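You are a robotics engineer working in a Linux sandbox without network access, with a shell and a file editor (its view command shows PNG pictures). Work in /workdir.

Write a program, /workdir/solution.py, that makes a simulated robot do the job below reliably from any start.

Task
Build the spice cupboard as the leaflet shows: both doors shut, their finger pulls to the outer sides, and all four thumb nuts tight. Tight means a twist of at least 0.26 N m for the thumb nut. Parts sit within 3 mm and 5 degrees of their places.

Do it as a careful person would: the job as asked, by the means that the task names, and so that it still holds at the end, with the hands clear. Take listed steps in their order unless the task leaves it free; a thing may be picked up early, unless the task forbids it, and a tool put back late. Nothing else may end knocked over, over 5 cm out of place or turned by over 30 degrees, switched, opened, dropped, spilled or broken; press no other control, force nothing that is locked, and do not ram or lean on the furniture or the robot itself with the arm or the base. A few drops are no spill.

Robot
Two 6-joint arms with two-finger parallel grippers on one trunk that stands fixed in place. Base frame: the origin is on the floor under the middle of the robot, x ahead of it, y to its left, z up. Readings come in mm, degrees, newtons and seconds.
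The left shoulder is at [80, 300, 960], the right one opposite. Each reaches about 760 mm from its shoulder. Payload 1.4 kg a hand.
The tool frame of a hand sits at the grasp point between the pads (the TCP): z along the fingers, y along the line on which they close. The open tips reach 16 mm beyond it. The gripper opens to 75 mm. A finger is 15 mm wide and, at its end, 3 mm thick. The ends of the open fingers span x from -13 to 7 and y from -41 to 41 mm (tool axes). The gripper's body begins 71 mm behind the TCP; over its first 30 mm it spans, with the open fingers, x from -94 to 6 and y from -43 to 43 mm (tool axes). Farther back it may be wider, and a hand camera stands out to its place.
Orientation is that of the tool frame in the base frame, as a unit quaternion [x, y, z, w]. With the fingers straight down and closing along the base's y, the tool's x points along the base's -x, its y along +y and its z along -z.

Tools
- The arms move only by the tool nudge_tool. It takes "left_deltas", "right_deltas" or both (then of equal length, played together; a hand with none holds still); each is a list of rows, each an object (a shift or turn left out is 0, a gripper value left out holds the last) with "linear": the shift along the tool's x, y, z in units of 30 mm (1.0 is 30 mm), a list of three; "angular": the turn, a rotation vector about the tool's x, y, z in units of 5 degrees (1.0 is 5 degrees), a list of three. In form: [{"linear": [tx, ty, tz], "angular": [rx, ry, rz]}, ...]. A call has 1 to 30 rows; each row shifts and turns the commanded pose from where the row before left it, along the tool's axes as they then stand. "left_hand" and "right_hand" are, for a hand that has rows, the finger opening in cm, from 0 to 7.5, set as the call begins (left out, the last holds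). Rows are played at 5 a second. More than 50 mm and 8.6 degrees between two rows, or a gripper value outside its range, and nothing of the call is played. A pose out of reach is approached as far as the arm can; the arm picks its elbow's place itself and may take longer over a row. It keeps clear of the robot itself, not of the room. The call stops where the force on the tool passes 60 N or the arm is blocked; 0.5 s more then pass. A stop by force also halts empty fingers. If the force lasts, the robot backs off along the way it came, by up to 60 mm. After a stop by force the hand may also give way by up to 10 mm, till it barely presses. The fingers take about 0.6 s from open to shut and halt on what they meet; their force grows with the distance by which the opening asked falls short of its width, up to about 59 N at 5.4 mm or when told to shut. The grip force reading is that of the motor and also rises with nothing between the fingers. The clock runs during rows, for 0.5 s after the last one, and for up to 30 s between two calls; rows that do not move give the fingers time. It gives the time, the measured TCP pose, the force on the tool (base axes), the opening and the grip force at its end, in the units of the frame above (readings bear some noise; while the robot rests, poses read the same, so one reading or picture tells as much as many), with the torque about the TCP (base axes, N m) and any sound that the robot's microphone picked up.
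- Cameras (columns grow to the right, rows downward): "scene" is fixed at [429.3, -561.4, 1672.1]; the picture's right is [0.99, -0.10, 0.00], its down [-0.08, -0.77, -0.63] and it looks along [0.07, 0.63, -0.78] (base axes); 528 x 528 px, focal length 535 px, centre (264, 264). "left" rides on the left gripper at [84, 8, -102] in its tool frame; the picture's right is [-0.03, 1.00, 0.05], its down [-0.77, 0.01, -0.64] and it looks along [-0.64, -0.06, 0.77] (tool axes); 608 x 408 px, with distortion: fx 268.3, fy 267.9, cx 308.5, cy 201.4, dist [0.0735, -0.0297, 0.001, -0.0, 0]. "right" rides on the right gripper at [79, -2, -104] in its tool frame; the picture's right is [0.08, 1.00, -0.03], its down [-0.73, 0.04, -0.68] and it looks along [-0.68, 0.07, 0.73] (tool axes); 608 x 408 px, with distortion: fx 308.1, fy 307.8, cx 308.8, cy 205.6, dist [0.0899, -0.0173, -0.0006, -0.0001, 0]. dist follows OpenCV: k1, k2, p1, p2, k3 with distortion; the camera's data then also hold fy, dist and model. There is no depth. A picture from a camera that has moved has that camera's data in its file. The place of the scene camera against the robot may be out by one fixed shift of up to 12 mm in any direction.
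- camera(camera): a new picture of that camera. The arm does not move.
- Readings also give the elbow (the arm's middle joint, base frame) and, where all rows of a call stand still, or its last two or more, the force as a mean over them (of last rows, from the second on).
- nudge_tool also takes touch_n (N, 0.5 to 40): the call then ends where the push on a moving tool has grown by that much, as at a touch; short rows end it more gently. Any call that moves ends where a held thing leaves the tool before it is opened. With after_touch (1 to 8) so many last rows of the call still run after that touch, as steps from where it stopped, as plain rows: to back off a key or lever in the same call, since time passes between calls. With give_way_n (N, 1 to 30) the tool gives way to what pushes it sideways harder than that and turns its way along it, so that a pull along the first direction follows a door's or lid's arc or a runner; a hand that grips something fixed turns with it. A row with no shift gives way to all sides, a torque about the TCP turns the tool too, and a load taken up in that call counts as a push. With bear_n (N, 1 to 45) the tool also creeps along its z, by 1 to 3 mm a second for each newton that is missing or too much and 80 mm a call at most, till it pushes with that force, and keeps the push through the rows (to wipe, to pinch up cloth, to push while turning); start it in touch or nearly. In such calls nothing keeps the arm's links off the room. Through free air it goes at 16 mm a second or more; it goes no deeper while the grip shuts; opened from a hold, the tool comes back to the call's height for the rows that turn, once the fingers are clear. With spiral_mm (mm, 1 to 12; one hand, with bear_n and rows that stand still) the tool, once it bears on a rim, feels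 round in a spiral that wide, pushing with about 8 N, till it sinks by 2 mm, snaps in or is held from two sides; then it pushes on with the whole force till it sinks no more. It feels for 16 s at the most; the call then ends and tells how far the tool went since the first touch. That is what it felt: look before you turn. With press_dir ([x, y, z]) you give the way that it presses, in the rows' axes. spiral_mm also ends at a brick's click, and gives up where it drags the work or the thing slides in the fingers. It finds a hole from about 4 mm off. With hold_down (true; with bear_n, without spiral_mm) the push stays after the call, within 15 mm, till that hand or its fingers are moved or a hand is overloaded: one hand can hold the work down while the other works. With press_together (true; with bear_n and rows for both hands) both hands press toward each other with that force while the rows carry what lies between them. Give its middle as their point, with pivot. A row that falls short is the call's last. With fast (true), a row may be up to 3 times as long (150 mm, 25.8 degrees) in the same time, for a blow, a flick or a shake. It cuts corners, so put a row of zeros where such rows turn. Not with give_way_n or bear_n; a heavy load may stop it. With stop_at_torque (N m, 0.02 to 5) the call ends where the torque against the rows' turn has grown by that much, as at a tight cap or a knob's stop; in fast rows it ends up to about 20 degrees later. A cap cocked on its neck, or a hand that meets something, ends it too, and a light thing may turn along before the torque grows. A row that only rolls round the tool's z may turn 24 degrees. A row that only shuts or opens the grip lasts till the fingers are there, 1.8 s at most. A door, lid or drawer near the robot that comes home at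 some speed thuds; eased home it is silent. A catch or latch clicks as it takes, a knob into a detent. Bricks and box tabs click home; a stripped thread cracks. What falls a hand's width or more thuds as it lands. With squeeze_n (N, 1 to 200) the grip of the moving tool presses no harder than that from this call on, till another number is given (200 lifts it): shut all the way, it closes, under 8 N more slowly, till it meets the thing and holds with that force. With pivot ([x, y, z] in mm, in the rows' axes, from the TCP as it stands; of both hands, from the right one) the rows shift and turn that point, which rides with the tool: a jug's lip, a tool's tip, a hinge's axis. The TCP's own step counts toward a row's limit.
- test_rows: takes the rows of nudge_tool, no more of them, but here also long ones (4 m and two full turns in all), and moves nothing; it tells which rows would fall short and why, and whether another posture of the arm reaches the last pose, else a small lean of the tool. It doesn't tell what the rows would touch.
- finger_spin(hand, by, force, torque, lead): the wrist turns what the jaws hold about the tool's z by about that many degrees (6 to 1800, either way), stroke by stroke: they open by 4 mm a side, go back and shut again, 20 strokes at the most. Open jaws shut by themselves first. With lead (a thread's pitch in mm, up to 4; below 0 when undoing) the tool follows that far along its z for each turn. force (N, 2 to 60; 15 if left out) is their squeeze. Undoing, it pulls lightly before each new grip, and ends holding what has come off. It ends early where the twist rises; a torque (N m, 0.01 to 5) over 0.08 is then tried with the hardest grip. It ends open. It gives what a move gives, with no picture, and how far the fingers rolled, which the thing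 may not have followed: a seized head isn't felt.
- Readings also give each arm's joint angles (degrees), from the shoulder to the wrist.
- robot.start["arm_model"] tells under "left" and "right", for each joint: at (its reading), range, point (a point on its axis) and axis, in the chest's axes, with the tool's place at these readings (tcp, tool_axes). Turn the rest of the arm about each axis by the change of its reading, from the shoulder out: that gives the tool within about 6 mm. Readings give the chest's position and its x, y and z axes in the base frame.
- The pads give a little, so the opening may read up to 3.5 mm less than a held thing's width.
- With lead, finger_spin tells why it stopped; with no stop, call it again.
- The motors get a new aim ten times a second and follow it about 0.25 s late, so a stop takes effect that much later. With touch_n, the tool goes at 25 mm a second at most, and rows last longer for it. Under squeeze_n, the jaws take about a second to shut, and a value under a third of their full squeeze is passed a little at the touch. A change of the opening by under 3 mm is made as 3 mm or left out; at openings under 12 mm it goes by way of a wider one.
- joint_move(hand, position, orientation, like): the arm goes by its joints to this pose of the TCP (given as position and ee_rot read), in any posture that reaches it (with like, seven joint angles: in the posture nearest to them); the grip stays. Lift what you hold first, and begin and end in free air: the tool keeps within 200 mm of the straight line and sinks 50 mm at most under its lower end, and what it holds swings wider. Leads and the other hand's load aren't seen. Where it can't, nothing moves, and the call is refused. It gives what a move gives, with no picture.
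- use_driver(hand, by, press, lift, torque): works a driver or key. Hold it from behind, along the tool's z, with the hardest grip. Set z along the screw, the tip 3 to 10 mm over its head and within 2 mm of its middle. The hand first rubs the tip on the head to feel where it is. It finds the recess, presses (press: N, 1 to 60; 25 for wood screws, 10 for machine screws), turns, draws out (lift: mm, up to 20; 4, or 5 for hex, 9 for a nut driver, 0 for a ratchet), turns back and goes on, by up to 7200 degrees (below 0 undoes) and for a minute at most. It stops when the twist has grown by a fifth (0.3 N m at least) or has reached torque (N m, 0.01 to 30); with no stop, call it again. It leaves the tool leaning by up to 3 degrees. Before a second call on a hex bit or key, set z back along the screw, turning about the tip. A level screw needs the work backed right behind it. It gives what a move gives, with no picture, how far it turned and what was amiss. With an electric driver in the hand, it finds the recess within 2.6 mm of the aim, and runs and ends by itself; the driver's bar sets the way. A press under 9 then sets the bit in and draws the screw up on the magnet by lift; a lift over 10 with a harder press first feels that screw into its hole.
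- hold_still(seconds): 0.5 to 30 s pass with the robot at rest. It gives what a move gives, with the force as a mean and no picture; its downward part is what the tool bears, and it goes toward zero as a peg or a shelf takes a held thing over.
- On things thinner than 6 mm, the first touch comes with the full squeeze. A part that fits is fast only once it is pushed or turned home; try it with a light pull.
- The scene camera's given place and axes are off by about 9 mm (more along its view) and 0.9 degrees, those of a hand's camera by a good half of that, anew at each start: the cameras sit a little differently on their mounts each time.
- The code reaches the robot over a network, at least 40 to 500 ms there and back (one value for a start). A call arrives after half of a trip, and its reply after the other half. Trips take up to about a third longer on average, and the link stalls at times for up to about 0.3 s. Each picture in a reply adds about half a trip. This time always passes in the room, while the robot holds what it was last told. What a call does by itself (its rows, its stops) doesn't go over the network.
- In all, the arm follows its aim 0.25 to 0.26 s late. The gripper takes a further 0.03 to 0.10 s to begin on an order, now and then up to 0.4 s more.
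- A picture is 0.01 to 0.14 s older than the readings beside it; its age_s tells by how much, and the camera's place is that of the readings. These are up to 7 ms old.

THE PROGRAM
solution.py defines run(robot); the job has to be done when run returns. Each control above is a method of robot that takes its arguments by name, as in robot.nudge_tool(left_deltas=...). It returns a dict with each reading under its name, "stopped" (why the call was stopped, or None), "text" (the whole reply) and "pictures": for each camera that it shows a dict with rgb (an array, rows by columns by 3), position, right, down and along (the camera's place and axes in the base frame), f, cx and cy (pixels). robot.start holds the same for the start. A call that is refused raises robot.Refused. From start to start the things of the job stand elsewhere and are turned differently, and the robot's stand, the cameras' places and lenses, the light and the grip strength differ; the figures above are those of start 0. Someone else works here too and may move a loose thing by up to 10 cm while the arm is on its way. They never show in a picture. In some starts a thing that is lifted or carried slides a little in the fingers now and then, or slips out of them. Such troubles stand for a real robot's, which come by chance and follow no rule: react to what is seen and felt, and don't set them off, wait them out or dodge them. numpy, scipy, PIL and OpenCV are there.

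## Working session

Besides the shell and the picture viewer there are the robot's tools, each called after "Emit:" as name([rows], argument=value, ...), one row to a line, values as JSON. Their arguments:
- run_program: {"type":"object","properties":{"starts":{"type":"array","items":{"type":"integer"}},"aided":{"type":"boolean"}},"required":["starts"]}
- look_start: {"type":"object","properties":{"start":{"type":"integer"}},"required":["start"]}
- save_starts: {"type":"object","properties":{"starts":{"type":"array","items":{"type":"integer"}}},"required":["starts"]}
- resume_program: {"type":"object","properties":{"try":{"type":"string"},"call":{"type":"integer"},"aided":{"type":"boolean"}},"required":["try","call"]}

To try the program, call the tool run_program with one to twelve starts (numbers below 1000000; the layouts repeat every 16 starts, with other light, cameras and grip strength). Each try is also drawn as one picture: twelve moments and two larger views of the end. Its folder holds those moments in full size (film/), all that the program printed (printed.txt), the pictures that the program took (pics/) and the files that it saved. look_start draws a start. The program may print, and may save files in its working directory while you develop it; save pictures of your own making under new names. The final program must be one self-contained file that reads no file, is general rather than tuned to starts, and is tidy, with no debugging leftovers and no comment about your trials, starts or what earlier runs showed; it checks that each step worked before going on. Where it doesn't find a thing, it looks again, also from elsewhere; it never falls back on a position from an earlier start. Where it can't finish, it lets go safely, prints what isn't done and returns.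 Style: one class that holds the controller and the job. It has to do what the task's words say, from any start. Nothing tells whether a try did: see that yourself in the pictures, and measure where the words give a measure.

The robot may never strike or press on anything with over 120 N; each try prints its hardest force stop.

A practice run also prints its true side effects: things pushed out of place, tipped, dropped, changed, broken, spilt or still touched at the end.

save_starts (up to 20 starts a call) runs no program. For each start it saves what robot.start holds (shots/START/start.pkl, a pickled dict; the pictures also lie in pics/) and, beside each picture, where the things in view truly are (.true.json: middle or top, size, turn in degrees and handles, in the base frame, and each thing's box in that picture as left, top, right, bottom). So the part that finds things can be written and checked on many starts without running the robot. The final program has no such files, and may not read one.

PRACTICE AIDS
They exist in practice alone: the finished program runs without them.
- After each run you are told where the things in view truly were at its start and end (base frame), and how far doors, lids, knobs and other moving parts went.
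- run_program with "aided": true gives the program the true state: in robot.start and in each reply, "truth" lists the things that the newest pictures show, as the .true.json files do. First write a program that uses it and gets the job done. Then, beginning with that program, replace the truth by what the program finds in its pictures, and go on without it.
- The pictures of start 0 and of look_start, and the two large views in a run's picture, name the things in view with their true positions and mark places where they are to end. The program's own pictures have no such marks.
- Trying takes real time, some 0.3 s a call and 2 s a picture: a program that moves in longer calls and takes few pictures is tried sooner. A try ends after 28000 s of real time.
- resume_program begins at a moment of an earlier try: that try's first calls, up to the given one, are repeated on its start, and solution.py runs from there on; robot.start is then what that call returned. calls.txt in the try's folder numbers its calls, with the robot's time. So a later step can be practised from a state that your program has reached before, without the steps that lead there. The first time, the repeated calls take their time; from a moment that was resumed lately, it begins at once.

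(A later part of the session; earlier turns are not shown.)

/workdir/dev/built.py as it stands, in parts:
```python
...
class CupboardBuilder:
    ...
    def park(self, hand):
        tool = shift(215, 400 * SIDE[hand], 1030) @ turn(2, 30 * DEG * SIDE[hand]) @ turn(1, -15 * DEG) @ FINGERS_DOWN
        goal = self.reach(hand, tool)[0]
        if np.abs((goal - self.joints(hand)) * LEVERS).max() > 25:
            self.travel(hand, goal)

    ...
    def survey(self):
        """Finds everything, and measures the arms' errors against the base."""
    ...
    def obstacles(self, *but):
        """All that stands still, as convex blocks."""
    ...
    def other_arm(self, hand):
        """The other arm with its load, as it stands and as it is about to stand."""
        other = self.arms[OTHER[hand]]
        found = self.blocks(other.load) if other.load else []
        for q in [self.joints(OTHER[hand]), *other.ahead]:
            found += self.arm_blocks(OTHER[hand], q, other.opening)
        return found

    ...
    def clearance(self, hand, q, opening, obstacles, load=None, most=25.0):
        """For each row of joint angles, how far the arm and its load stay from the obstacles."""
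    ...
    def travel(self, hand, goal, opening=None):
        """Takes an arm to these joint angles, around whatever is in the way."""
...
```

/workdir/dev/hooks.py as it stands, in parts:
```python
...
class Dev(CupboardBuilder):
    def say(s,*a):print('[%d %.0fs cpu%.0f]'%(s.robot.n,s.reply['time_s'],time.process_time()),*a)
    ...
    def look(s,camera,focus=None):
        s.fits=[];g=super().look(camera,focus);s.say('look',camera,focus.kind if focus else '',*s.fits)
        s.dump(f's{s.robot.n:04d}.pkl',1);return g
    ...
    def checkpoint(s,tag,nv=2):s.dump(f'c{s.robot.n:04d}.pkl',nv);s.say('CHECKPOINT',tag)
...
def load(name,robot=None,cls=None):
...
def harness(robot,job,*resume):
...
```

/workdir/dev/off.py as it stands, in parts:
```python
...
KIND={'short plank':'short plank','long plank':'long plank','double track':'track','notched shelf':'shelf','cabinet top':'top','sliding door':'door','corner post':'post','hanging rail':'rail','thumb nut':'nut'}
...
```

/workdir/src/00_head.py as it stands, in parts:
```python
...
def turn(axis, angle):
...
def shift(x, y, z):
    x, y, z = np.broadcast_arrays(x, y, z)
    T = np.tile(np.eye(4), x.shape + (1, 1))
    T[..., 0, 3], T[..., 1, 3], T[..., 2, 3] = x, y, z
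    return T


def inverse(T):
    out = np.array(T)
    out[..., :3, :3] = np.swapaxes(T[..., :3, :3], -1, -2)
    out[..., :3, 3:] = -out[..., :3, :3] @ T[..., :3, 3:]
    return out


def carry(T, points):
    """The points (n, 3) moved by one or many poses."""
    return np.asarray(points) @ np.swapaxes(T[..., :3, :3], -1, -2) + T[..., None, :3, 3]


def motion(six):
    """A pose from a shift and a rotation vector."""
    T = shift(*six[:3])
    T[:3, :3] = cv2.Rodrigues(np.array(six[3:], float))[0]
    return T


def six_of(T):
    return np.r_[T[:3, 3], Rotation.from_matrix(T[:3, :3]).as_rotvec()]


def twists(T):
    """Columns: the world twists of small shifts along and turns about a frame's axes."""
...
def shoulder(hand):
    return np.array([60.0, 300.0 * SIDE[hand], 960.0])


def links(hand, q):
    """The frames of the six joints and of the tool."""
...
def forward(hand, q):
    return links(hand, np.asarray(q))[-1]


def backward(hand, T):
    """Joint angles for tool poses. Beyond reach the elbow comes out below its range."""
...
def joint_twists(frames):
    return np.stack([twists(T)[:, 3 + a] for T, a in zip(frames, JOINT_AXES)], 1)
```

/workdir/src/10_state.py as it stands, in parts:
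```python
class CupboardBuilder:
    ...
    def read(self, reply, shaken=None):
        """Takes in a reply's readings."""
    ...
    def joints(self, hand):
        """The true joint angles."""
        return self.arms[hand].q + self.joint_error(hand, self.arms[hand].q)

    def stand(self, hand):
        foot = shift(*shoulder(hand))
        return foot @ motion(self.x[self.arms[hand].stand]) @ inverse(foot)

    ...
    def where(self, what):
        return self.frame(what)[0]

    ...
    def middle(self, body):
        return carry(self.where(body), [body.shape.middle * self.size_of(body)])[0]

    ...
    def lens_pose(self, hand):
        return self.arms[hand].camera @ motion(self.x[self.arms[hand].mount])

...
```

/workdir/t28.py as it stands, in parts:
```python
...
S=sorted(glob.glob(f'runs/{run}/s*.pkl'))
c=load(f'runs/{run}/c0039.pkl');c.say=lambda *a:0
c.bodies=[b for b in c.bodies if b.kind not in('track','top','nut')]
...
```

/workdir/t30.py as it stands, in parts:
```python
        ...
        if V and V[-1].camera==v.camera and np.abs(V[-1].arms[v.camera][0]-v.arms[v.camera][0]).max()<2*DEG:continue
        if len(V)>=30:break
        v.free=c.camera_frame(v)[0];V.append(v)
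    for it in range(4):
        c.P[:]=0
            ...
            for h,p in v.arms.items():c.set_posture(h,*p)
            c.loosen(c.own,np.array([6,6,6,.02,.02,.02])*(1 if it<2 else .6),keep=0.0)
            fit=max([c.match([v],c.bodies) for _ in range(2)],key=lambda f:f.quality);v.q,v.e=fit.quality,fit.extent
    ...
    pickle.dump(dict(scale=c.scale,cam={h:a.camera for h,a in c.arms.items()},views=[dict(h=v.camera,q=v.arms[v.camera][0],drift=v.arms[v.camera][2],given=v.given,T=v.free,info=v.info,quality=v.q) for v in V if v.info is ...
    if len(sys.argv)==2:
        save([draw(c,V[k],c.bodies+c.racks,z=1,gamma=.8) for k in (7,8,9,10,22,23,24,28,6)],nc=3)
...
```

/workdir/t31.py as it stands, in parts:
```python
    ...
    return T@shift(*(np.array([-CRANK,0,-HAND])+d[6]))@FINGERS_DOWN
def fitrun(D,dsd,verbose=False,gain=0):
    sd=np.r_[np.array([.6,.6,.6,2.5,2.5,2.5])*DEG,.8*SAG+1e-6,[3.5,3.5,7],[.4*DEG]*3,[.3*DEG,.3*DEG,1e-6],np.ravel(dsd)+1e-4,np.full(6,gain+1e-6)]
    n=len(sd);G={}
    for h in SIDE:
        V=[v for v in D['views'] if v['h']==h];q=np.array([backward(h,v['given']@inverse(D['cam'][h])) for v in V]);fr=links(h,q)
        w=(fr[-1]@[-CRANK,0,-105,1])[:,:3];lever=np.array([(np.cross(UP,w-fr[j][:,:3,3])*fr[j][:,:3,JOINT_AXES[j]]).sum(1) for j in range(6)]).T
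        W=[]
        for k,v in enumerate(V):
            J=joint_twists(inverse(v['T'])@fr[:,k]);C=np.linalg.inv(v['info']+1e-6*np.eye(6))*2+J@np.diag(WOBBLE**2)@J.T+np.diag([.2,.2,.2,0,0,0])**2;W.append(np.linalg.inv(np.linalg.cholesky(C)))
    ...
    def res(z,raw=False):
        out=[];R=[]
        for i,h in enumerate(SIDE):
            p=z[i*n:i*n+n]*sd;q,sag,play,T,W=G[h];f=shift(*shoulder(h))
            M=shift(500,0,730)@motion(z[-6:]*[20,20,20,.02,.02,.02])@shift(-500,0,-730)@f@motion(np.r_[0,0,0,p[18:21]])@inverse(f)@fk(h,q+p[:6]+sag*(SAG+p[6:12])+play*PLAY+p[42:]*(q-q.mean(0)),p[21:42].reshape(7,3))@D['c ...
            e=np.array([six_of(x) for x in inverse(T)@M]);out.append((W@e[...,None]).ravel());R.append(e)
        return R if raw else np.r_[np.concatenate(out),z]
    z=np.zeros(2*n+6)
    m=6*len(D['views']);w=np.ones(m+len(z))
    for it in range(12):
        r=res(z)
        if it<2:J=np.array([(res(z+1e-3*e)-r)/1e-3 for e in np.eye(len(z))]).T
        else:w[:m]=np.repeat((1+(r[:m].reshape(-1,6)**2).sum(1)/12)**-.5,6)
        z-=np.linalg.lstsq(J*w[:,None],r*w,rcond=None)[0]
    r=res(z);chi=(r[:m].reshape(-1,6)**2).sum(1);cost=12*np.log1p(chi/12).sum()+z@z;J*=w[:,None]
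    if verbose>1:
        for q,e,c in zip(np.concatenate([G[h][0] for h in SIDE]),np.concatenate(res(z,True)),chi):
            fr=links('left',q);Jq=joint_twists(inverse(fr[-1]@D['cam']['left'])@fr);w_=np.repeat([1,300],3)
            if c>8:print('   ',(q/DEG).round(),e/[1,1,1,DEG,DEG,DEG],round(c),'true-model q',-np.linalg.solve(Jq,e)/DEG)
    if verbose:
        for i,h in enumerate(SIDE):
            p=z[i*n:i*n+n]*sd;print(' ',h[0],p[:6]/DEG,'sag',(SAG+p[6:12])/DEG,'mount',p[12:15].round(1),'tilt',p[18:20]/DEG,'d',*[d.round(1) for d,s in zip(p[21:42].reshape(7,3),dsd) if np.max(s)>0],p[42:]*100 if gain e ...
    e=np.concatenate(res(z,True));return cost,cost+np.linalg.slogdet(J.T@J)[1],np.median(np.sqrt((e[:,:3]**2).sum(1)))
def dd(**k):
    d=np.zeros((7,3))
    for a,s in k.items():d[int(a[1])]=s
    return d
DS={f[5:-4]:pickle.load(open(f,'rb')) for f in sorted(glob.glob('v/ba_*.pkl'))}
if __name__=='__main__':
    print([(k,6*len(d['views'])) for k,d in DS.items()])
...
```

View /workdir/v/a.png

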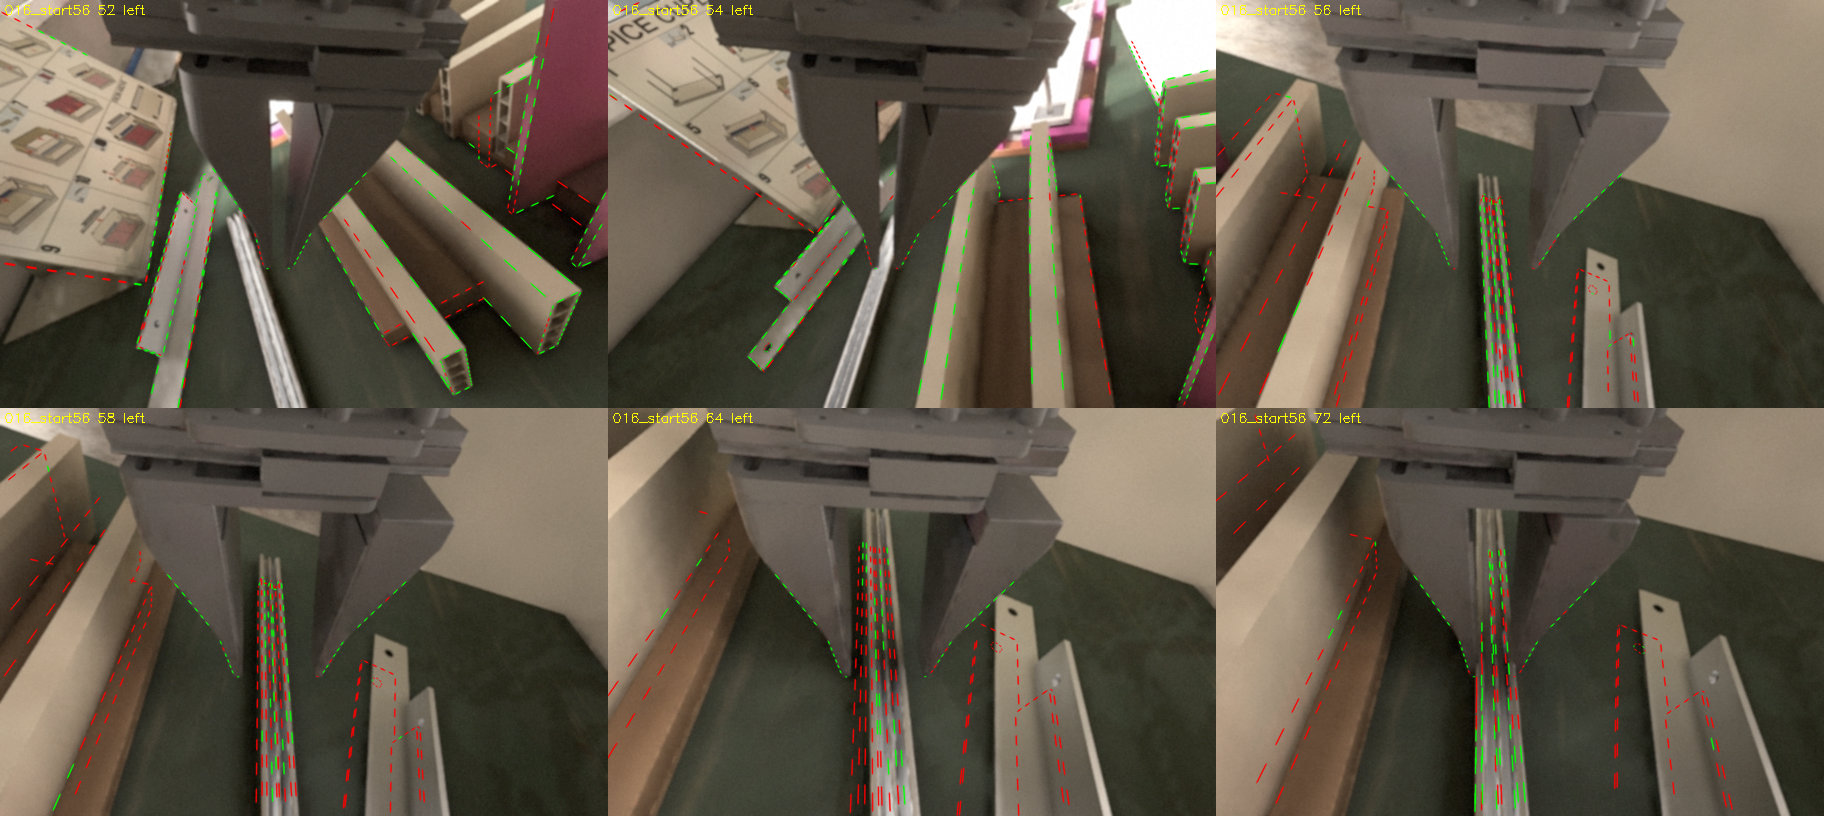

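```bash
cd /workdir && cat > solution.py <<'E'
import sys;sys.path.insert(0,'/workdir/dev')
from hooks import *
def best(c,hand,fix):
    q=c.rng.uniform(JOINT_LOW*(.7,.4,1,.5,.35,.95),JOINT_HIGH*(.7,.8,.8,.95,.35,.95),(6000,6))
    for j,v in fix.items():q[:,j]=v*DEG
    T=c.stand(hand)@forward(hand,q);cam=T@c.lens_pose(hand)
    B=[b for b in c.bodies if b.kind not in('nut','track','top','rail')]
    pts=np.array([c.middle(b) for b in B]+list(carry(c.where(c.base),[(50*a,120*b,0) for a in(1,-1) for b in(1,-1)])))
    p=carry(inverse(cam),pts);u,v=p[...,0]/p[...,2],p[...,1]/p[...,2]
    s=((p[...,2]>100)&(abs(u)<.85)&(abs(v)<.55)&((v<-.2)|(abs(u)>.4))&(p[...,2]<420)).sum(1)*(T[:,2,3]>900)-np.linalg.norm((q-c.joints(hand))*LEVERS,axis=1)/250
    q=q[np.argsort(-s)[:60]];q=q[c.clearance(hand,q,AJAR,c.obstacles()+c.other_arm(hand),most=50.)>40]
    return q[0] if len(q) else None
def job(c):
    c.survey();c.checkpoint('survey',2);c.views=c.views[-2:]
    for hand in SIDE:
        for fix in[{2:a} for a in(80,70,64,60,56,52,48,44,40,36,32,34,38,42,46,50,54,58,120,135,150)]+[{4:a} for a in(45,60,70,-45,-60,-70)]:
            q=best(c,hand,fix)
            if q is None:continue
            try:c.travel(hand,q,AJAR)
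            except RuntimeError as e:c.say(e);continue
            x,P=c.x.copy(),c.P.copy();c.look(hand);c.x,c.P=x,P;c.views=c.views[-2:]
        c.park(hand)
def run(robot):harness(robot,job)
E
```

```text
(no output)
```

Emit:
run_program(starts=[56,57,58,59,62,63], aided=true)

```text
start 56: the program ran to its end; ended at 247 s after 149 calls; force stops 0; side effects: none; picture: runs/017_start56/film.png
truly, at the start (base frame, mm): double track middle [647.0, 297.0, 732.0], turned -92.0 degrees; short plank middle [416.0, 301.0, 761.0], turned 173.0 degrees; short plank middle [421.0, 261.0, 761.0], turned 173.0 degrees; short plank middle [417.0, 222.0, 761.0], turned 173.0 degrees; notched shelf middle [385.0, 7.0, 738.0], turned -93.0 degrees; short plank middle [412.0, 183.0, 761.0], turned 173.0 degrees; long plank middle [523.0, 290.0, 761.0], turned 86.0 degrees; long plank middle [564.0, 287.0, 761.0], turned 86.0 degrees; cabinet top middle [662.0, -408.0, 751.0], turned 63.0 degrees; sliding door middle [435.0, 382.0, 793.0], turned -7.0 degrees; sliding door middle [430.0, 343.0, 793.0], turned -7.0 degrees; corner post middle [362.0, -187.0, 797.0], turned 91.0 degrees; hanging rail middle [697.0, 215.0, 739.0], turned -111.0 degrees; corner post middle [363.0, -241.0, 797.0], turned 91.0 degrees; corner post middle [364.0, -296.0, 797.0], turned 91.0 degrees; corner post middle [364.0, -350.0, 797.0], turned 91.0 degrees
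truly, at the end (base frame, mm): double track middle [647.0, 297.0, 732.0], turned -92.0 degrees; short plank middle [416.0, 301.0, 761.0], turned 173.0 degrees; short plank middle [421.0, 261.0, 761.0], turned 173.0 degrees; short plank middle [417.0, 222.0, 761.0], turned 173.0 degrees; notched shelf middle [385.0, 7.0, 738.0], turned -93.0 degrees; short plank middle [412.0, 183.0, 761.0], turned 173.0 degrees; long plank middle [523.0, 290.0, 761.0], turned 86.0 degrees; long plank middle [564.0, 287.0, 761.0], turned 86.0 degrees; cabinet top middle [662.0, -408.0, 751.0], turned 63.0 degrees; sliding door middle [435.0, 382.0, 793.0], turned -7.0 degrees; sliding door middle [430.0, 343.0, 793.0], turned -7.0 degrees; corner post middle [362.0, -187.0, 797.0], turned 91.0 degrees; hanging rail middle [697.0, 215.0, 739.0], turned -111.0 degrees; corner post middle [363.0, -241.0, 797.0], turned 91.0 degrees; corner post middle [364.0, -296.0, 797.0], turned 91.0 degrees; corner post middle [364.0, -350.0, 797.0], turned 91.0 degrees

start 57: the program ran to its end; ended at 257 s after 149 calls; force stops 0; side effects: none; picture: runs/017_start57/film.png
truly, at the start (base frame, mm): double track middle [518.0, 365.0, 743.0], turned -89.0 degrees; short plank middle [272.0, 388.0, 772.0], turned -166.0 degrees; short plank middle [282.0, 350.0, 772.0], turned -166.0 degrees; short plank middle [292.0, 312.0, 772.0], turned -166.0 degrees; notched shelf middle [312.0, 41.0, 749.0], turned -86.0 degrees; short plank middle [302.0, 274.0, 772.0], turned -166.0 degrees; long plank middle [386.0, 347.0, 772.0], turned 115.0 degrees; long plank middle [424.0, 364.0, 772.0], turned 115.0 degrees; cabinet top middle [618.0, -348.0, 764.0], turned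 52.0 degrees; sliding door middle [252.0, 468.0, 804.0], turned 14.0 degrees; sliding door middle [262.0, 430.0, 804.0], turned 14.0 degrees; corner post middle [390.0, -202.0, 808.0], turned 94.0 degrees; hanging rail middle [634.0, 406.0, 750.0], turned -62.0 degrees; corner post middle [394.0, -256.0, 808.0], turned 94.0 degrees; corner post middle [398.0, -311.0, 808.0], turned 94.0 degrees; corner post middle [402.0, -365.0, 808.0], turned 94.0 degrees
truly, at the end (base frame, mm): double track middle [518.0, 365.0, 743.0], turned -89.0 degrees; short plank middle [272.0, 388.0, 772.0], turned -166.0 degrees; short plank middle [282.0, 350.0, 772.0], turned -166.0 degrees; short plank middle [292.0, 312.0, 772.0], turned -166.0 degrees; notched shelf middle [312.0, 41.0, 749.0], turned -86.0 degrees; short plank middle [302.0, 274.0, 772.0], turned -166.0 degrees; long plank middle [386.0, 347.0, 772.0], turned 115.0 degrees; long plank middle [424.0, 364.0, 772.0], turned 115.0 degrees; cabinet top middle [618.0, -348.0, 764.0], turned 52.0 degrees; sliding door middle [252.0, 468.0, 804.0], turned 14.0 degrees; sliding door middle [262.0, 430.0, 804.0], turned 14.0 degrees; corner post middle [390.0, -202.0, 808.0], turned 94.0 degrees; hanging rail middle [634.0, 406.0, 750.0], turned -62.0 degrees; corner post middle [394.0, -256.0, 808.0], turned 94.0 degrees; corner post middle [398.0, -311.0, 808.0], turned 94.0 degrees; corner post middle [402.0, -365.0, 808.0], turned 94.0 degrees

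start 58: the program ran to its end; ended at 226 s after 150 calls; force stops 0; side effects: none; picture: runs/017_start58/film.png
truly, at the start (base frame, mm): double track middle [754.0, 257.0, 743.0], turned -82.0 degrees; short plank middle [412.0, 316.0, 776.0], turned -179.0 degrees; short plank middle [412.0, 271.0, 776.0], turned -179.0 degrees; short plank middle [413.0, 227.0, 776.0], turned -179.0 degrees; notched shelf middle [385.0, -80.0, 750.0], turned -91.0 degrees; short plank middle [413.0, 183.0, 776.0], turned -179.0 degrees; long plank middle [549.0, 328.0, 776.0], turned 73.0 degrees; long plank middle [594.0, 315.0, 776.0], turned 73.0 degrees; cabinet top middle [653.0, -360.0, 765.0], turned -14.0 degrees; sliding door middle [411.0, 408.0, 812.0], turned 1.0 degrees; sliding door middle [411.0, 363.0, 812.0], turned 1.0 degrees; corner post middle [402.0, -269.0, 815.0], turned -92.0 degrees; hanging rail middle [664.0, 274.0, 751.0], turned -101.0 degrees; corner post middle [397.0, -330.0, 815.0], turned 86.0 degrees; corner post middle [392.0, -391.0, 815.0], turned 86.0 degrees; corner post middle [387.0, -452.0, 815.0], turned 86.0 degrees
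truly, at the end (base frame, mm): double track middle [754.0, 257.0, 743.0], turned -82.0 degrees; short plank middle [412.0, 316.0, 776.0], turned -179.0 degrees; short plank middle [412.0, 271.0, 776.0], turned -179.0 degrees; short plank middle [413.0, 227.0, 776.0], turned -179.0 degrees; notched shelf middle [385.0, -80.0, 750.0], turned -91.0 degrees; short plank middle [413.0, 183.0, 776.0], turned -179.0 degrees; long plank middle [549.0, 328.0, 776.0], turned 73.0 degrees; long plank middle [594.0, 315.0, 776.0], turned 73.0 degrees; cabinet top middle [653.0, -360.0, 765.0], turned -14.0 degrees; sliding door middle [411.0, 408.0, 812.0], turned 1.0 degrees; sliding door middle [411.0, 363.0, 812.0], turned 1.0 degrees; corner post middle [402.0, -269.0, 815.0], turned -92.0 degrees; hanging rail middle [664.0, 274.0, 751.0], turned -101.0 degrees; corner post middle [397.0, -330.0, 815.0], turned 86.0 degrees; corner post middle [392.0, -391.0, 815.0], turned 86.0 degrees; corner post middle [387.0, -452.0, 815.0], turned 86.0 degrees

start 59: the program ran to its end; ended at 229 s after 149 calls; force stops 0; side effects: none; picture: runs/017_start59/film.png
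truly, at the start (base frame, mm): double track middle [532.0, 524.0, 731.0], turned -83.0 degrees; short plank middle [299.0, 505.0, 764.0], turned -178.0 degrees; short plank middle [300.0, 460.0, 764.0], turned -178.0 degrees; short plank middle [302.0, 416.0, 764.0], turned -178.0 degrees; notched shelf middle [323.0, 142.0, 738.0], turned 93.0 degrees; short plank middle [303.0, 371.0, 764.0], turned -178.0 degrees; long plank middle [424.0, 498.0, 764.0], turned 104.0 degrees; long plank middle [469.0, 510.0, 764.0], turned 104.0 degrees; cabinet top middle [707.0, -226.0, 756.0], turned -179.0 degrees; sliding door middle [297.0, 598.0, 800.0], turned 2.0 degrees; sliding door middle [298.0, 553.0, 800.0], turned 2.0 degrees; corner post middle [395.0, -86.0, 804.0], turned 93.0 degrees; hanging rail middle [606.0, 507.0, 739.0], turned -74.0 degrees; corner post middle [398.0, -147.0, 804.0], turned 93.0 degrees; corner post middle [402.0, -209.0, 804.0], turned 93.0 degrees; corner post middle [406.0, -270.0, 804.0], turned 91.0 degrees
truly, at the end (base frame, mm): double track middle [532.0, 524.0, 731.0], turned -83.0 degrees; short plank middle [299.0, 505.0, 764.0], turned -178.0 degrees; short plank middle [300.0, 460.0, 764.0], turned -178.0 degrees; short plank middle [302.0, 416.0, 764.0], turned -178.0 degrees; notched shelf middle [323.0, 142.0, 738.0], turned 93.0 degrees; short plank middle [303.0, 371.0, 764.0], turned -178.0 degrees; long plank middle [424.0, 498.0, 764.0], turned 104.0 degrees; long plank middle [469.0, 510.0, 764.0], turned 104.0 degrees; cabinet top middle [707.0, -226.0, 756.0], turned -179.0 degrees; sliding door middle [297.0, 598.0, 800.0], turned 2.0 degrees; sliding door middle [298.0, 553.0, 800.0], turned 2.0 degrees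; corner post middle [395.0, -86.0, 804.0], turned 93.0 degrees; hanging rail middle [606.0, 507.0, 739.0], turned -74.0 degrees; corner post middle [398.0, -147.0, 804.0], turned 93.0 degrees; corner post middle [402.0, -209.0, 804.0], turned 93.0 degrees; corner post middle [406.0, -270.0, 804.0], turned 91.0 degrees

start 62: the program ran to its end; ended at 230 s after 149 calls; force stops 0; side effects: none; picture: runs/017_start62/film.png
truly, at the start (base frame, mm): double track middle [445.0, 610.0, 743.0], turned -77.0 degrees; short plank middle [242.0, 521.0, 773.0], turned -153.0 degrees; short plank middle [261.0, 484.0, 773.0], turned 26.0 degrees; short plank middle [279.0, 447.0, 773.0], turned -153.0 degrees; notched shelf middle [315.0, 158.0, 749.0], turned 109.0 degrees; short plank middle [298.0, 411.0, 773.0], turned -153.0 degrees; long plank middle [369.0, 504.0, 773.0], turned 121.0 degrees; long plank middle [406.0, 526.0, 773.0], turned 121.0 degrees; cabinet top middle [679.0, -56.0, 764.0], turned -164.0 degrees; sliding door middle [204.0, 597.0, 806.0], turned 27.0 degrees; sliding door middle [222.0, 560.0, 806.0], turned 27.0 degrees; corner post middle [467.0, -25.0, 810.0], turned 98.0 degrees; hanging rail middle [578.0, 625.0, 750.0], turned 79.0 degrees; corner post middle [475.0, -82.0, 810.0], turned 98.0 degrees; corner post middle [483.0, -138.0, 810.0], turned 98.0 degrees; corner post middle [491.0, -194.0, 810.0], turned 98.0 degrees
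truly, at the end (base frame, mm): double track middle [445.0, 610.0, 743.0], turned -77.0 degrees; short plank middle [242.0, 521.0, 773.0], turned -153.0 degrees; short plank middle [261.0, 484.0, 773.0], turned 26.0 degrees; short plank middle [279.0, 447.0, 773.0], turned -153.0 degrees; notched shelf middle [315.0, 158.0, 749.0], turned 109.0 degrees; short plank middle [298.0, 411.0, 773.0], turned -153.0 degrees; long plank middle [369.0, 504.0, 773.0], turned 121.0 degrees; long plank middle [406.0, 526.0, 773.0], turned 121.0 degrees; cabinet top middle [679.0, -56.0, 764.0], turned -164.0 degrees; sliding door middle [204.0, 597.0, 806.0], turned 27.0 degrees; sliding door middle [222.0, 560.0, 806.0], turned 27.0 degrees; corner post middle [467.0, -25.0, 810.0], turned 98.0 degrees; hanging rail middle [578.0, 625.0, 750.0], turned 79.0 degrees; corner post middle [475.0, -82.0, 810.0], turned 98.0 degrees; corner post middle [483.0, -138.0, 810.0], turned 98.0 degrees; corner post middle [491.0, -194.0, 810.0], turned 98.0 degrees

start 63: the program ran to its end; ended at 231 s after 150 calls; force stops 0; side effects: none; picture: runs/017_start63/film.png
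truly, at the start (base frame, mm): double track middle [512.0, 427.0, 727.0], turned -79.0 degrees; short plank middle [276.0, 383.0, 760.0], turned -173.0 degrees; short plank middle [281.0, 339.0, 760.0], turned -173.0 degrees; short plank middle [286.0, 295.0, 760.0], turned -173.0 degrees; notched shelf middle [318.0, 56.0, 734.0], turned -87.0 degrees; short plank middle [292.0, 251.0, 760.0], turned -173.0 degrees; long plank middle [383.0, 401.0, 760.0], turned 92.0 degrees; long plank middle [430.0, 403.0, 760.0], turned 92.0 degrees; cabinet top middle [722.0, -285.0, 749.0], turned 115.0 degrees; sliding door middle [265.0, 475.0, 796.0], turned 7.0 degrees; sliding door middle [271.0, 431.0, 796.0], turned 7.0 degrees; corner post middle [503.0, -121.0, 800.0], turned 106.0 degrees; hanging rail middle [575.0, 420.0, 735.0], turned 96.0 degrees; corner post middle [521.0, -180.0, 800.0], turned 106.0 degrees; corner post middle [538.0, -239.0, 800.0], turned 106.0 degrees; corner post middle [556.0, -298.0, 800.0], turned 106.0 degrees
truly, at the end (base frame, mm): double track middle [512.0, 427.0, 727.0], turned -79.0 degrees; short plank middle [276.0, 383.0, 760.0], turned -173.0 degrees; short plank middle [281.0, 339.0, 760.0], turned -173.0 degrees; short plank middle [286.0, 295.0, 760.0], turned -173.0 degrees; notched shelf middle [318.0, 56.0, 734.0], turned -87.0 degrees; short plank middle [292.0, 251.0, 760.0], turned -173.0 degrees; long plank middle [383.0, 401.0, 760.0], turned 92.0 degrees; long plank middle [430.0, 403.0, 760.0], turned 92.0 degrees; cabinet top middle [722.0, -285.0, 749.0], turned 115.0 degrees; sliding door middle [265.0, 475.0, 796.0], turned 7.0 degrees; sliding door middle [271.0, 431.0, 796.0], turned 7.0 degrees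; corner post middle [503.0, -121.0, 800.0], turned 106.0 degrees; hanging rail middle [575.0, 420.0, 735.0], turned 96.0 degrees; corner post middle [521.0, -180.0, 800.0], turned 106.0 degrees; corner post middle [538.0, -239.0, 800.0], turned 106.0 degrees; corner post middle [556.0, -298.0, 800.0], turned 106.0 degrees
```

```bash
cd /workdir && sed -i 's/if len(V)>=30:break/if len(V)>=80:break/; s/if len(sys.argv)==2:/if 0:/; s/for it in range(4):/for it in range(3):/; s/\[6,6,6,.02,.02,.02\]/[8,8,8,.02,.02,.02]/' t30.py && rm v/ba_* && (python3 t30.py 017_start56 017_start57 017_start58 > v/o1.txt 2>&1 &) ; time python3 t30.py 017_start59 017_start62 017_start63 | cut -c1-100; sleep 10; python3 - <<'E'
s=open('/workdir/t31.py').read()
a=s.index("    if verbose>1:");b=s.index("    if verbose:")
s=s[:a]+'''    if verbose>1:
        for h,E in zip(SIDE,res(z,True)):
            for k in np.argsort(-G[h][0][:,2]):
                q,T=G[h][0][k],G[h][3][k];M=T@motion(E[k]);f=shift(*shoulder(h))@turn(2,q[0]);d=six_of(inverse(f)@T@inverse(M)@f)
                if not good(q):print('   ',h[0],*['%4d'%a for a in q/DEG],'|',*['%5.1f'%a for a in d/[1,1,1,DEG,DEG,DEG]],'chi',round(((G[h][4][k]@E[k])**2).sum()))
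'''+s[b:]
s=s.replace("        z-=np.linalg.lstsq(J*w","        w[:m]*=np.repeat([good(q) for h in SIDE for q in G[h][0]],6)\n        z-=np.linalg.lstsq(J*w").replace("def fitrun","good=lambda q:62*DEG<q[2]<125*DEG and abs(q[4])<40*DEG\ndef fitrun")
open('/workdir/t31.py','w').write(s)
E
python3 - <<'E'
import sys;sys.path.insert(0,'/workdir')
from t31 import *
for r in list(DS)[:2]:print(r,fitrun(DS[r],dd(d0=8),2))
E
```

```text
017_start59 0.82 0.84 0.82 0.80 0.88 0.90 0.77 0.86 0.93 0.83 0.92 0.85 0.83 0.84 0.88 0.86 0.79 0.7
017_start62 0.90 0.97 0.85 0.84 0.92 0.90 0.88 0.98 0.94 0.97 0.96 0.93 0.88 0.84 0.93 0.87 0.87 0.8
017_start63 0.85 0.92 0.84 0.88 0.84 0.84 0.87 0.93 0.94 0.94 0.88 0.87 0.77 0.78 0.82 0.83 0.83 0.8
    l  -19  -11  150  -15   -1   71 |  -0.4   0.1  -1.0  -0.1  -0.2   0.0 chi 7
    l  -29  -18  135   28   18   51 |   0.2  -1.1  -0.8  -0.1  -0.1   0.1 chi 5
    l  -61   17  122   29   60  -68 |  -1.5   0.7  -1.7   0.4  -0.0  -0.0 chi 25
    l  -52    5  114   35   70  -42 |  -2.9  -2.8  -0.8   0.3   0.1  -0.6 chi 130
    l   20   14  114   57  -45  -40 |  -0.7  -0.5  -2.3  -0.1  -0.3   0.0 chi 27
    l  -63   14  110   40   44 -105 |  -1.3   0.7  -1.3   0.2  -0.1  -0.1 chi 16
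    l   25    9  110   48  -59   55 |  -0.5  -0.4  -0.3  -0.2   0.1   0.0 chi 4
    l   46   29  110   38  -69   51 |   0.3   0.8   0.3  -0.4   0.2  -0.1 chi 16
    l  -30   34   60   73    7   87 |  -0.2   0.2  -0.5  -0.1   0.1   0.1 chi 10
    l  -20   30   57   58    0  104 |  -0.1   0.1  -0.2  -0.1  -0.1   0.1 chi 1
    l    6   34   57   74   15  -62 |  -2.3   0.3  -1.6  -0.1  -0.0  -0.1 chi 23
    l  -30   36   55   65    1   88 |  -0.6   0.1  -0.1   0.1   0.0  -0.0 chi 1
    l  -12   26   54   71  -24   84 |   0.8  -0.8   2.1  -0.0   0.2   0.1 chi 4
    l  -28   46   52   56  -16  -13 |  -3.5  -3.6   1.4   0.2   0.2  -0.5 chi 207
    l  -21   33   51   69   -2  103 |  -1.2   0.8  -1.3  -0.2  -0.2  -0.0 chi 13
    l   13   42   50   58   -4 -109 |  -5.2   2.0  -0.8  -0.0   0.3  -0.9 chi 130
    l   -7   45   48   67   16  -76 |  -6.7  -0.5   0.2  -0.0   0.4  -0.9 chi 326
    l  -14   33   46   69  -20   99 |  -2.9  -0.2   0.6  -0.1   0.2  -0.4 chi 33
    l   -7   53   44   71   10  -85 | -10.3  -0.8   1.0   0.0   0.6  -1.2 chi 766
    l  -25   38   43   69  -11  101 |  -4.4  -2.0   0.1  -0.1   0.1  -0.6 chi 104
    l  -48   44   38   69  -21   66 |  -2.9  -0.5   0.1  -0.2   0.1  -0.6 chi 87
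    l    6   43   38   71    9  -75 | -10.5   0.8  -0.7  -0.0   0.4  -1.2 chi 645
    l   -1   45   36   66   22  -90 | -10.4   1.2   1.3  -0.1   0.7  -1.7 chi 661
    l   -2   49   35   72   -1  -90 | -12.4  -0.6   0.6   0.1   0.5  -1.9 chi 1287
    l   10   59   32   73    8  -71 | -14.7   2.0   1.9   0.2   0.8  -2.0 chi 1949
    l  -15   51   32   73   18 -103 | -11.8  -2.2   2.6  -0.3   1.0  -2.0 chi 977
    r   43   -3  149  -26  -20   10 |  -1.2   0.1  -2.5   0.1  -0.0  -0.1 chi 19
    r   32   -7  134   27   18  -65 |  -1.2   1.2  -2.0  -0.1  -0.0  -0.1 chi 32
    r   -9  -11  123   21   43 -109 |   0.0   0.3   0.9  -0.1   0.2   0.0 chi 5
    r   41   38  110  -37   58  -46 |   0.7  -0.2   0.1   0.0   0.0   0.1 chi 5
    r   56   24   98   59  -71   82 |   0.2  -0.7   0.1  -0.1   0.1  -0.1 chi 7
    r   64   25   98   64  -62   57 |   0.5   0.0  -1.0  -0.2  -0.0  -0.1 chi 10
    r   43   48   84  -14   68  -59 |   1.8  -0.2   1.0   0.0   0.0   0.0 chi 22
    r   62   33   77   79  -46   73 |   0.6  -1.0  -1.8  -0.1  -0.3   0.0 chi 10
    r   47   40   58   69    3  -59 |   1.0  -0.9  -0.2   0.0  -0.0  -0.1 chi 13
    r   44   34   57   71   15  -67 |   0.4   0.1  -0.6  -0.0  -0.0   0.0 chi 2
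    r   47   34   55   71    6  -57 |   0.3  -0.4  -0.1  -0.1  -0.0   0.0 chi 1
    r   46   36   53   77    0  -41 |   0.3  -0.5  -0.3   0.0  -0.1  -0.2 chi 7
    r   47   42   50   62    7  -65 |   0.6  -0.1   0.2  -0.0  -0.0  -0.0 chi 2
    r   45   46   49   63   10  -59 |   1.2  -0.4   0.4  -0.0   0.0   0.0 chi 8
    r   56   46   46   73  -19  -57 |   0.6  -0.9   0.6   0.1  -0.0   0.0 chi 6
    r   53   50   44   66  -26   -9 |   1.2   0.7   0.7  -0.0   0.0  -0.0 chi 8
    r   51   48   43   78  -27  102 |   0.3  -0.7  -0.2  -0.0  -0.0   0.1 chi 1
    r   59   50   40   65  -13  -35 |   1.1  -0.5   1.8   0.1   0.1  -0.0 chi 8
    r   42   54   39   52  -24   54 |   0.9  -0.1   0.1   0.1  -0.0  -0.0 chi 3
    r   55   53   37   65    0  -84 |   0.9  -0.3   0.5  -0.0  -0.0  -0.0 chi 6
    r   56   48   34   57  -18   24 |   0.4   1.1   1.5   0.0   0.2  -0.1 chi 3
    r   53   56   34   77   -3  -61 |   1.4  -0.7   0.5   0.0  -0.0   0.0 chi 15
    r   55   49   30   78  -16  -22 |   0.8   1.3   1.0  -0.0   0.1   0.0 chi 5
  l [ 0.45  0.66 -0.28  5.34 -0.13 -0.84] sag [ 0.    0.32  0.15  0.67  0.74 -0.  ] mount [ 0.5  0.6 -1.4] tilt [ 0.07 -0.15] d [ 9.8  1.8 -3.3] 
  r [ 0.05  0.62 -0.03 -1.09  1.65  2.38] sag [-0.    0.36  0.26  0.1   0.72  0.  ] mount [ 2.8  2.6 -1.7] tilt [-0.01  0.12] d [-9.3 -2.   3.9] 
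017_start56 (np.float64(848.3589660738711), np.float64(1035.9199518552746), np.float64(1.288953533225969))
    l  -22  -21  149   21   24  -55 |  -0.0   0.2   0.4  -0.1  -0.2  -0.1 chi 8
    l  -39  -21  134   44   22   98 |   0.4   0.6  -0.1  -0.1  -0.2   0.0 chi 6
    l  -61   14  121   48   74  -68 |  -0.8   1.9  -0.6   0.1  -0.2  -0.3 chi 45
    l   56    8  121   59  -67   35 |   0.3   0.6   0.6  -0.2   0.1  -0.2 chi 20
    l   54   13  103   75  -56   31 |   0.6  -0.0   0.2  -0.0   0.0  -0.2 chi 8
    l  -58   27   97   73   48  -70 |  -0.5   1.0  -2.2   0.1  -0.3  -0.1 chi 27
    l  -35   28   87   19  -41   60 |   0.3  -0.4   0.9  -0.0   0.0  -0.1 chi 4
    l  -51   34   78   75   64  -71 |  -0.4   1.5  -1.8   0.1  -0.3  -0.2 chi 23
    l  -40   35   59   78   20 -104 |  -0.1   0.9  -0.2  -0.1   0.0  -0.0 chi 4
    l  -25   33   57   78   19  105 |   0.0   0.3  -0.8  -0.2  -0.1   0.0 chi 8
    l  -44   43   54   69   -9   58 |  -0.7   0.3  -0.2  -0.0   0.0  -0.0 chi 3
    l  -48   35   53   68   15   11 |  -0.4   0.5  -0.2  -0.1   0.0  -0.1 chi 2
    l  -52   38   51   38  -16   92 |   0.1   0.1  -0.6  -0.1  -0.2  -0.1 chi 4
    l  -50   39   48   74    9   42 |  -0.2   0.8  -0.3  -0.0  -0.0  -0.1 chi 2
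    l  -47   37   46   58  -16   95 |   0.2   0.6  -1.1  -0.2  -0.1  -0.2 chi 5
    l  -46   48   46   38  -22   90 |   0.4   0.6  -0.5  -0.1  -0.1  -0.2 chi 4
    l  -61   48   44   57    4   93 |   0.2  -0.1  -0.8   0.0  -0.1  -0.2 chi 10
    l  -51   42   42   61   -8   65 |  -0.0   0.8   0.5  -0.1   0.1  -0.1 chi 2
    l  -56   47   39   46   10   93 |   0.3  -0.4  -0.9  -0.1  -0.2  -0.1 chi 6
    l  -41   46   38   76    8    1 |  -0.7  -0.0  -2.7   0.0  -0.2  -0.0 chi 7
    l  -54   46   34   74   -6   93 |  -0.2  -0.6  -1.9   0.1  -0.2  -0.1 chi 7
    l  -56   50   32   55   -2   70 |   0.1   0.3   0.4  -0.0  -0.0  -0.1 chi 4
    l  -63   46   31   67    8   86 |   0.4  -0.0  -0.2  -0.1  -0.0  -0.2 chi 11
    r   32  -17  149    0   -5  -74 |  -0.0   0.6  -1.0   0.1  -0.2  -0.1 chi 7
    r   44  -24  134   36   -2  -30 |  -0.1  -0.6  -1.2   0.0  -0.2  -0.1 chi 9
    r   64   17  112   37  -60   90 |   0.9   1.0  -0.8  -0.2   0.1  -0.1 chi 19
    r   33   29  107   23   59 -102 |   1.7  -1.6   0.2   0.1   0.2   0.1 chi 18
    r   57   20  103   38  -71  102 |   0.6   0.4  -0.2  -0.2   0.1  -0.0 chi 7
    r   50   35   94   -3   69  -48 |   1.3  -2.7   0.1  -0.1   0.0   0.1 chi 20
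    r   65   30   85   28  -45   48 |   0.2  -0.3  -0.6  -0.0   0.0   0.0 chi 2
    r   52   35   84   16   43  -36 |   0.8  -2.4   0.9  -0.0   0.1   0.1 chi 10
    r   61   44   59   56    7  -63 |  -0.1  -0.8   0.9   0.0   0.0   0.0 chi 3
    r   11   34   57   72   -3   89 |   1.2  -0.9   0.8   0.0   0.0   0.1 chi 13
    r   57   41   56   65    8  -23 |   0.3  -1.4   1.1   0.0   0.1   0.1 chi 4
    r   59   42   54   77  -15   -1 |   0.1  -0.4  -0.2   0.0   0.0   0.0 chi 1
    r   59   39   52   69    4  -38 |   0.1  -0.7   1.4   0.0   0.2  -0.0 chi 4
    r   41   45   52   79   20  -38 |   0.1  -0.8   0.2  -0.0   0.0   0.0 chi 2
    r   55   39   48   71    0  -29 |   0.1  -0.8   1.5   0.0   0.1   0.0 chi 3
    r   55   52   46   77    9  -44 |   0.6  -0.7   0.5   0.0   0.1   0.0 chi 4
    r   61   39   45   71  -13  -19 |  -0.3  -0.1   1.4   0.1   0.2  -0.0 chi 2
    r   27   42   42   81    3  -85 |   0.4  -0.7  -0.2  -0.1   0.0  -0.0 chi 2
    r   59   55   40   60   14  -47 |   0.3  -1.6   1.6   0.1   0.2   0.0 chi 10
    r   44   51   37   71    5    1 |   0.6  -0.0   1.6  -0.1   0.1   0.0 chi 4
    r   54   56   37   75    6  -21 |   0.3  -0.2   1.2   0.0   0.2  -0.0 chi 3
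    r   54   55   36   73    0  -29 |   0.3  -0.7   1.8   0.0   0.2   0.0 chi 4
    r   59   50   33   64   16  -40 |  -0.4  -1.2   0.7   0.0   0.1   0.0 chi 4
    r   57   56   31   65   14  -10 |   0.3  -1.2   2.0   0.0   0.2   0.1 chi 4
  l [ 0.73 -0.24 -0.11  1.54 -3.51 -3.2 ] sag [-0.    0.41  0.27  0.56  0.63 -0.  ] mount [  0.7  -1.4 -12.6] tilt [0.2  0.36] d [ 5.6  2.  -3.5] 
  r [-0.4   0.61  0.34 -1.07  0.77 -1.21] sag [0.   0.43 0.29 0.42 0.74 0.  ] mount [ 3.7 -1.7  1. ] tilt [-0.15 -0.36] d [-5.4 -2.2  3.4] 
017_start57 (np.float64(350.187465345132), np.float64(546.5094091714236), np.float64(0.9055265117027447))
real	1m43.111s
user	1m40.107s
sys	0m2.435s
```

```bash
cd /workdir && python3 - <<'E' | awk '!/chi/ || $NF>40'
import sys;sys.path.insert(0,'/workdir')
from t31 import *
for r in list(DS)[2:]:print(r,fitrun(DS[r],dd(d0=8),2))
E
```

```text
    r   53   20  113   29  -59   91 |  -1.0  -0.0  -3.1  -0.5  -0.4   0.0 chi 42
  l [ 0.18  0.13 -0.16  2.38 -1.13 -2.63] sag [0.   0.42 0.22 0.74 0.72 0.  ] mount [-3.3 -1.6 -3. ] tilt [0.09 0.22] d [ 7.8 -1.4 -0.6] 
  r [ 0.24  0.6  -0.36 -0.85 -0.94  1.79] sag [ 0.    0.49  0.16  0.21  0.95 -0.  ] mount [-0.8  3.   5.6] tilt [-0.08 -0.25] d [-7.7  1.2  1.1] 
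017_start58 (np.float64(417.01118558237135), np.float64(612.8200828690067), np.float64(1.100219940089323))
    r   65   60   51   77  -71   73 |  -3.0  -0.3   2.8  -0.3   1.2   0.1 chi 204
  l [ 0.45  0.26 -0.13  0.12  0.31  1.83] sag [ 0.    0.57  0.24  0.51  0.82 -0.  ] mount [ 0.1 -1.8 -1.9] tilt [0.22 0.08] d [ 5.4  0.8 -1.5] 
  r [-0.12  0.8   0.06 -4.02  1.17 -4.03] sag [-0.    0.45  0.24  0.18  0.73  0.  ] mount [-5.7  5.8  0.4] tilt [-0.19 -0.11] d [-5.1 -0.9  2. ] 
017_start59 (np.float64(425.9843872564783), np.float64(623.6260165000625), np.float64(1.0833220707333684))
    l  -13   -4  118   62   74  -37 |  -0.6   3.4   0.9   0.1   0.0  -0.3 chi 59
    l   61   17  117   46  -65   68 |   0.2  -4.4   1.0  -0.2  -0.2   0.4 chi 160
    l   66   26  100   54  -56   88 |  -0.7  -4.1   0.3  -0.2  -0.1   0.5 chi 108
    l  -39   49   33   61   -1   99 |   3.7  -1.0   1.9  -0.2   0.3   0.1 chi 70
  l [ 0.52  0.22 -0.04 -2.68 -4.39  2.6 ] sag [ 0.    0.79  0.26  0.67  0.71 -0.  ] mount [ 3.  -1.6 -6.9] tilt [0.18 0.16] d [-1.   3.1 -0.5] 
  r [-0.63  0.56  0.06 -0.59  0.32  3.01] sag [ 0.    0.56  0.27  0.32  0.58 -0.  ] mount [ 2.2 -1.9  2.7] tilt [-0.17 -0.19] d [ 1.5 -2.8  0.7] 
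017_start62 (np.float64(587.5081478376186), np.float64(769.8540646157147), np.float64(1.421323505653406))
  l [-0.27  0.01  0.4   0.31  0.07  2.51] sag [-0.    0.37  0.24  0.33  0.48  0.  ] mount [ 4.8 -0.7 -5.4] tilt [-0.05  0.17] d [-5.3  1.5 -0.3] 
  r [-0.12  0.71 -0.04  4.21 -0.03  0.02] sag [-0.    0.31  0.23  0.63  0.66  0.  ] mount [ 0.5  4.2 18. ] tilt [ 0.05 -0.2 ] d [ 5.7 -1.9  0.6] 
017_start63 (np.float64(316.0771524620555), np.float64(513.8327046629774), np.float64(1.0170486708407087))
```

```bash
cd /workdir && cat > t32.py <<'E'
import sys;sys.path.insert(0,'dev')
from hooks import *
def JT(fr):
    ax=np.stack([fr[j][:,:3,JOINT_AXES[j]] for j in range(6)],-1);p=np.stack([fr[6][:,:3,3]-fr[j][:,:3,3] for j in range(6)],-1)
    return np.concatenate([np.cross(ax,p,axis=1),ax],1)
def comp(h,q,C,L,lam,wr,norm):
    fr=links(h,q);w=np.repeat([1e-3,wr],3);J=JT(fr)*w[:,None];t=np.c_[C[:3]+np.cross(C[3:],fr[6][:,:3,3]-shoulder(h)),np.tile(C[3:],(len(q),1))]*w
    d=(np.swapaxes(J,1,2)@np.linalg.solve(J@np.swapaxes(J,1,2)+lam**2*np.eye(6),t[...,None]))[...,0]
    return d*np.minimum(1,L/(1e-9+np.linalg.norm(d,norm,axis=1)))[:,None]
def fitrun(D,mode,L=8*DEG,lam=1e-4,wr=.3,norm=np.inf,verbose=0,z0=None,wob=1):
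    sd=np.r_[np.array([2.5,1,1,2.5,2.5,2.5])*DEG,.8*SAG+1e-6,[3.5,3.5,8],[.4*DEG]*3,12,10,8,np.array([1,1,.7])*DEG,np.full(6,.06*DEG)]
    n=len(sd);G={}
    for h in SIDE:
        V=[v for v in D['views'] if v['h']==h];q=np.array([backward(h,v['given']@inverse(D['cam'][h])) for v in V]);fr=links(h,q)
        w=(fr[-1]@[-CRANK,0,-105,1])[:,:3];lever=np.array([(np.cross(UP,w-fr[j][:,:3,3])*fr[j][:,:3,JOINT_AXES[j]]).sum(1) for j in range(6)]).T
        W=[]
        for k,v in enumerate(V):
            J=joint_twists(inverse(v['T'])@fr[:,k]);C=np.linalg.inv(v['info']+1e-6*np.eye(6))*2+J@np.diag((wob*WOBBLE)**2)@J.T+np.diag([.2,.2,.2,0,0,0])**2;W.append(np.linalg.inv(np.linalg.cholesky(C)))
        G[h]=(q,lever/[1,500,400,150,100,50],np.clip(lever/5-[v['drift'] for v in V],-1,1),np.array([v['T'] for v in V]),np.array(W))
    def res(z,raw=False):
        out=[];R=[]
        for i,h in enumerate(SIDE):
            p=z[i*n:i*n+n]*sd;q,sag,play,T,W=G[h];f=shift(*shoulder(h));C=p[18:24].copy();C[5]-=p[0]
            a=q+p[:6];b=sag*(SAG+p[6:12])+play*(PLAY+p[24:])
            if mode=='rigid':M=f@motion(C)@inverse(f)@forward(h,a+b)
            elif mode=='read':M=forward(h,a+b+comp(h,q,C,L,lam,wr,norm))
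            elif mode=='offs':M=forward(h,a+b+comp(h,a,C,L,lam,wr,norm))
            else:
                d=0*q
                for _ in range(4):d=comp(h,a+d*(.5 if mode=='mid' else 1),C,L,lam,wr,norm)
                M=forward(h,a+b+d)
            M=shift(500,0,730)@motion(z[-6:]*[20,20,20,.02,.02,.02])@shift(-500,0,-730)@M@D['cam'][h]@motion(p[12:18])
            E=inverse(T)@M;e=np.c_[E[:,:3,3],Rotation.from_matrix(E[:,:3,:3]).as_rotvec()];out.append((W@e[...,None]).ravel());R.append(e)
        return R if raw else np.r_[np.concatenate(out),z,(z[-6:]*[20,20,20,.02,.02,.02]-D['gauge'])/[.5,.5,.5,.002,.004,.002]]
    z=np.zeros(2*n+6) if z0 is None else z0.copy();m=6*len(D['views']);w=np.ones(m+len(z)+6)
    for it in range(12):
        r=res(z)
        if it in(0,1,2,5,8):J=np.array([(res(z+1e-3*e)-r)/1e-3 for e in np.eye(len(z))]).T
        if it>2:w[:m]=np.repeat((1+(r[:m].reshape(-1,6)**2).sum(1)/12)**-.5,6)
        z-=np.linalg.lstsq(J*w[:,None],r*w,rcond=None)[0]
    r=res(z);chi=(r[:m].reshape(-1,6)**2).sum(1);cost=12*np.log1p(chi/12).sum()+r[m:]@r[m:]
    if verbose>1:
        for q,e,c in zip(np.concatenate([G[h][0] for h in SIDE]),np.concatenate(res(z,True)),chi):
            if c>25:print('   ',(q/DEG).round(),e/[1,1,1,DEG,DEG,DEG],round(c))
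    P=[z[i*n:i*n+n]*sd for i in(0,1)]
    if verbose:
        for h,p in zip(SIDE,P):print(' ',h[0],p[:6]/DEG,'C',p[18:21].round(1),p[21:24]/DEG,'sag',(SAG+p[6:12])[1:5]/DEG,'play',(PLAY+p[24:])/DEG,'mount',p[12:15].round(1))
    return Record(cost=cost,z=z,P=P,G=G,E=res(z,True),chi=chi)
def data():
    DS={f[5:-4]:pickle.load(open(f,'rb')) for f in sorted(glob.glob('v/ba_*.pkl'))}
    for run,D in DS.items():
        c=load(f'runs/{run}/c0039.pkl') if os.path.exists(f'runs/{run}/c0039.pkl') else load(glob.glob(f'runs/{run}/c0*.pkl')[0]);A=[];b_=[]
        for b in c.bodies:
            if b.kind in('post','door','long plank','short plank'):
                m=c.middle(b);t=min([np.array(t['centre']) for t in c.robot.truth if KIND.get(t['name'])==b.kind],key=lambda t:np.linalg.norm(t-m))
                A.append(twists(shift(*(np.array([500,0,730])-t)))[:3]);b_.append(m-t)
        A=np.concatenate(A);b_=np.concatenate(b_);w=np.ones(len(b_))
        for _ in range(5):g=np.linalg.lstsq(A*w[:,None],b_*w,rcond=None)[0];w=1/np.sqrt(1+(A@g-b_)**2)
        D['gauge']=g
    return DS
if __name__=='__main__':
    DS=data();print([D['gauge']/[1,1,1,DEG,DEG,DEG] for D in DS.values()])
    for mode in('rigid','read','offs','mid','phys'):print(mode,*[round(fitrun(D,mode).cost) for D in DS.values()],flush=True)
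E
time python3 t32.py
```

```text
[array([-9.11,  4.35, -3.02,  0.4 ,  0.83,  0.31]), array([-2.59, -2.72, -6.68,  0.08,  0.61, -0.  ]), array([-5.5 , -2.31, -3.46,  0.09,  0.78, -0.14]), array([ 4.22,  4.82, -6.86,  0.28,  1.27,  0.57]), array([ 4.99, -6.15, -6.44,  0.03,  0.86, -0.69]), array([-11.13,  -4.66,  -3.46,   0.01,   0.63,  -0.38])]
rigid 754 226 296 342 362 210
read 285 206 285 312 292 196
offs 297 228 283 313 345 206
mid 297 224 294 329 347 210
phys 341 219 308 364 369 226
real	0m18.296s
user	0m18.099s
sys	0m0.160s
```

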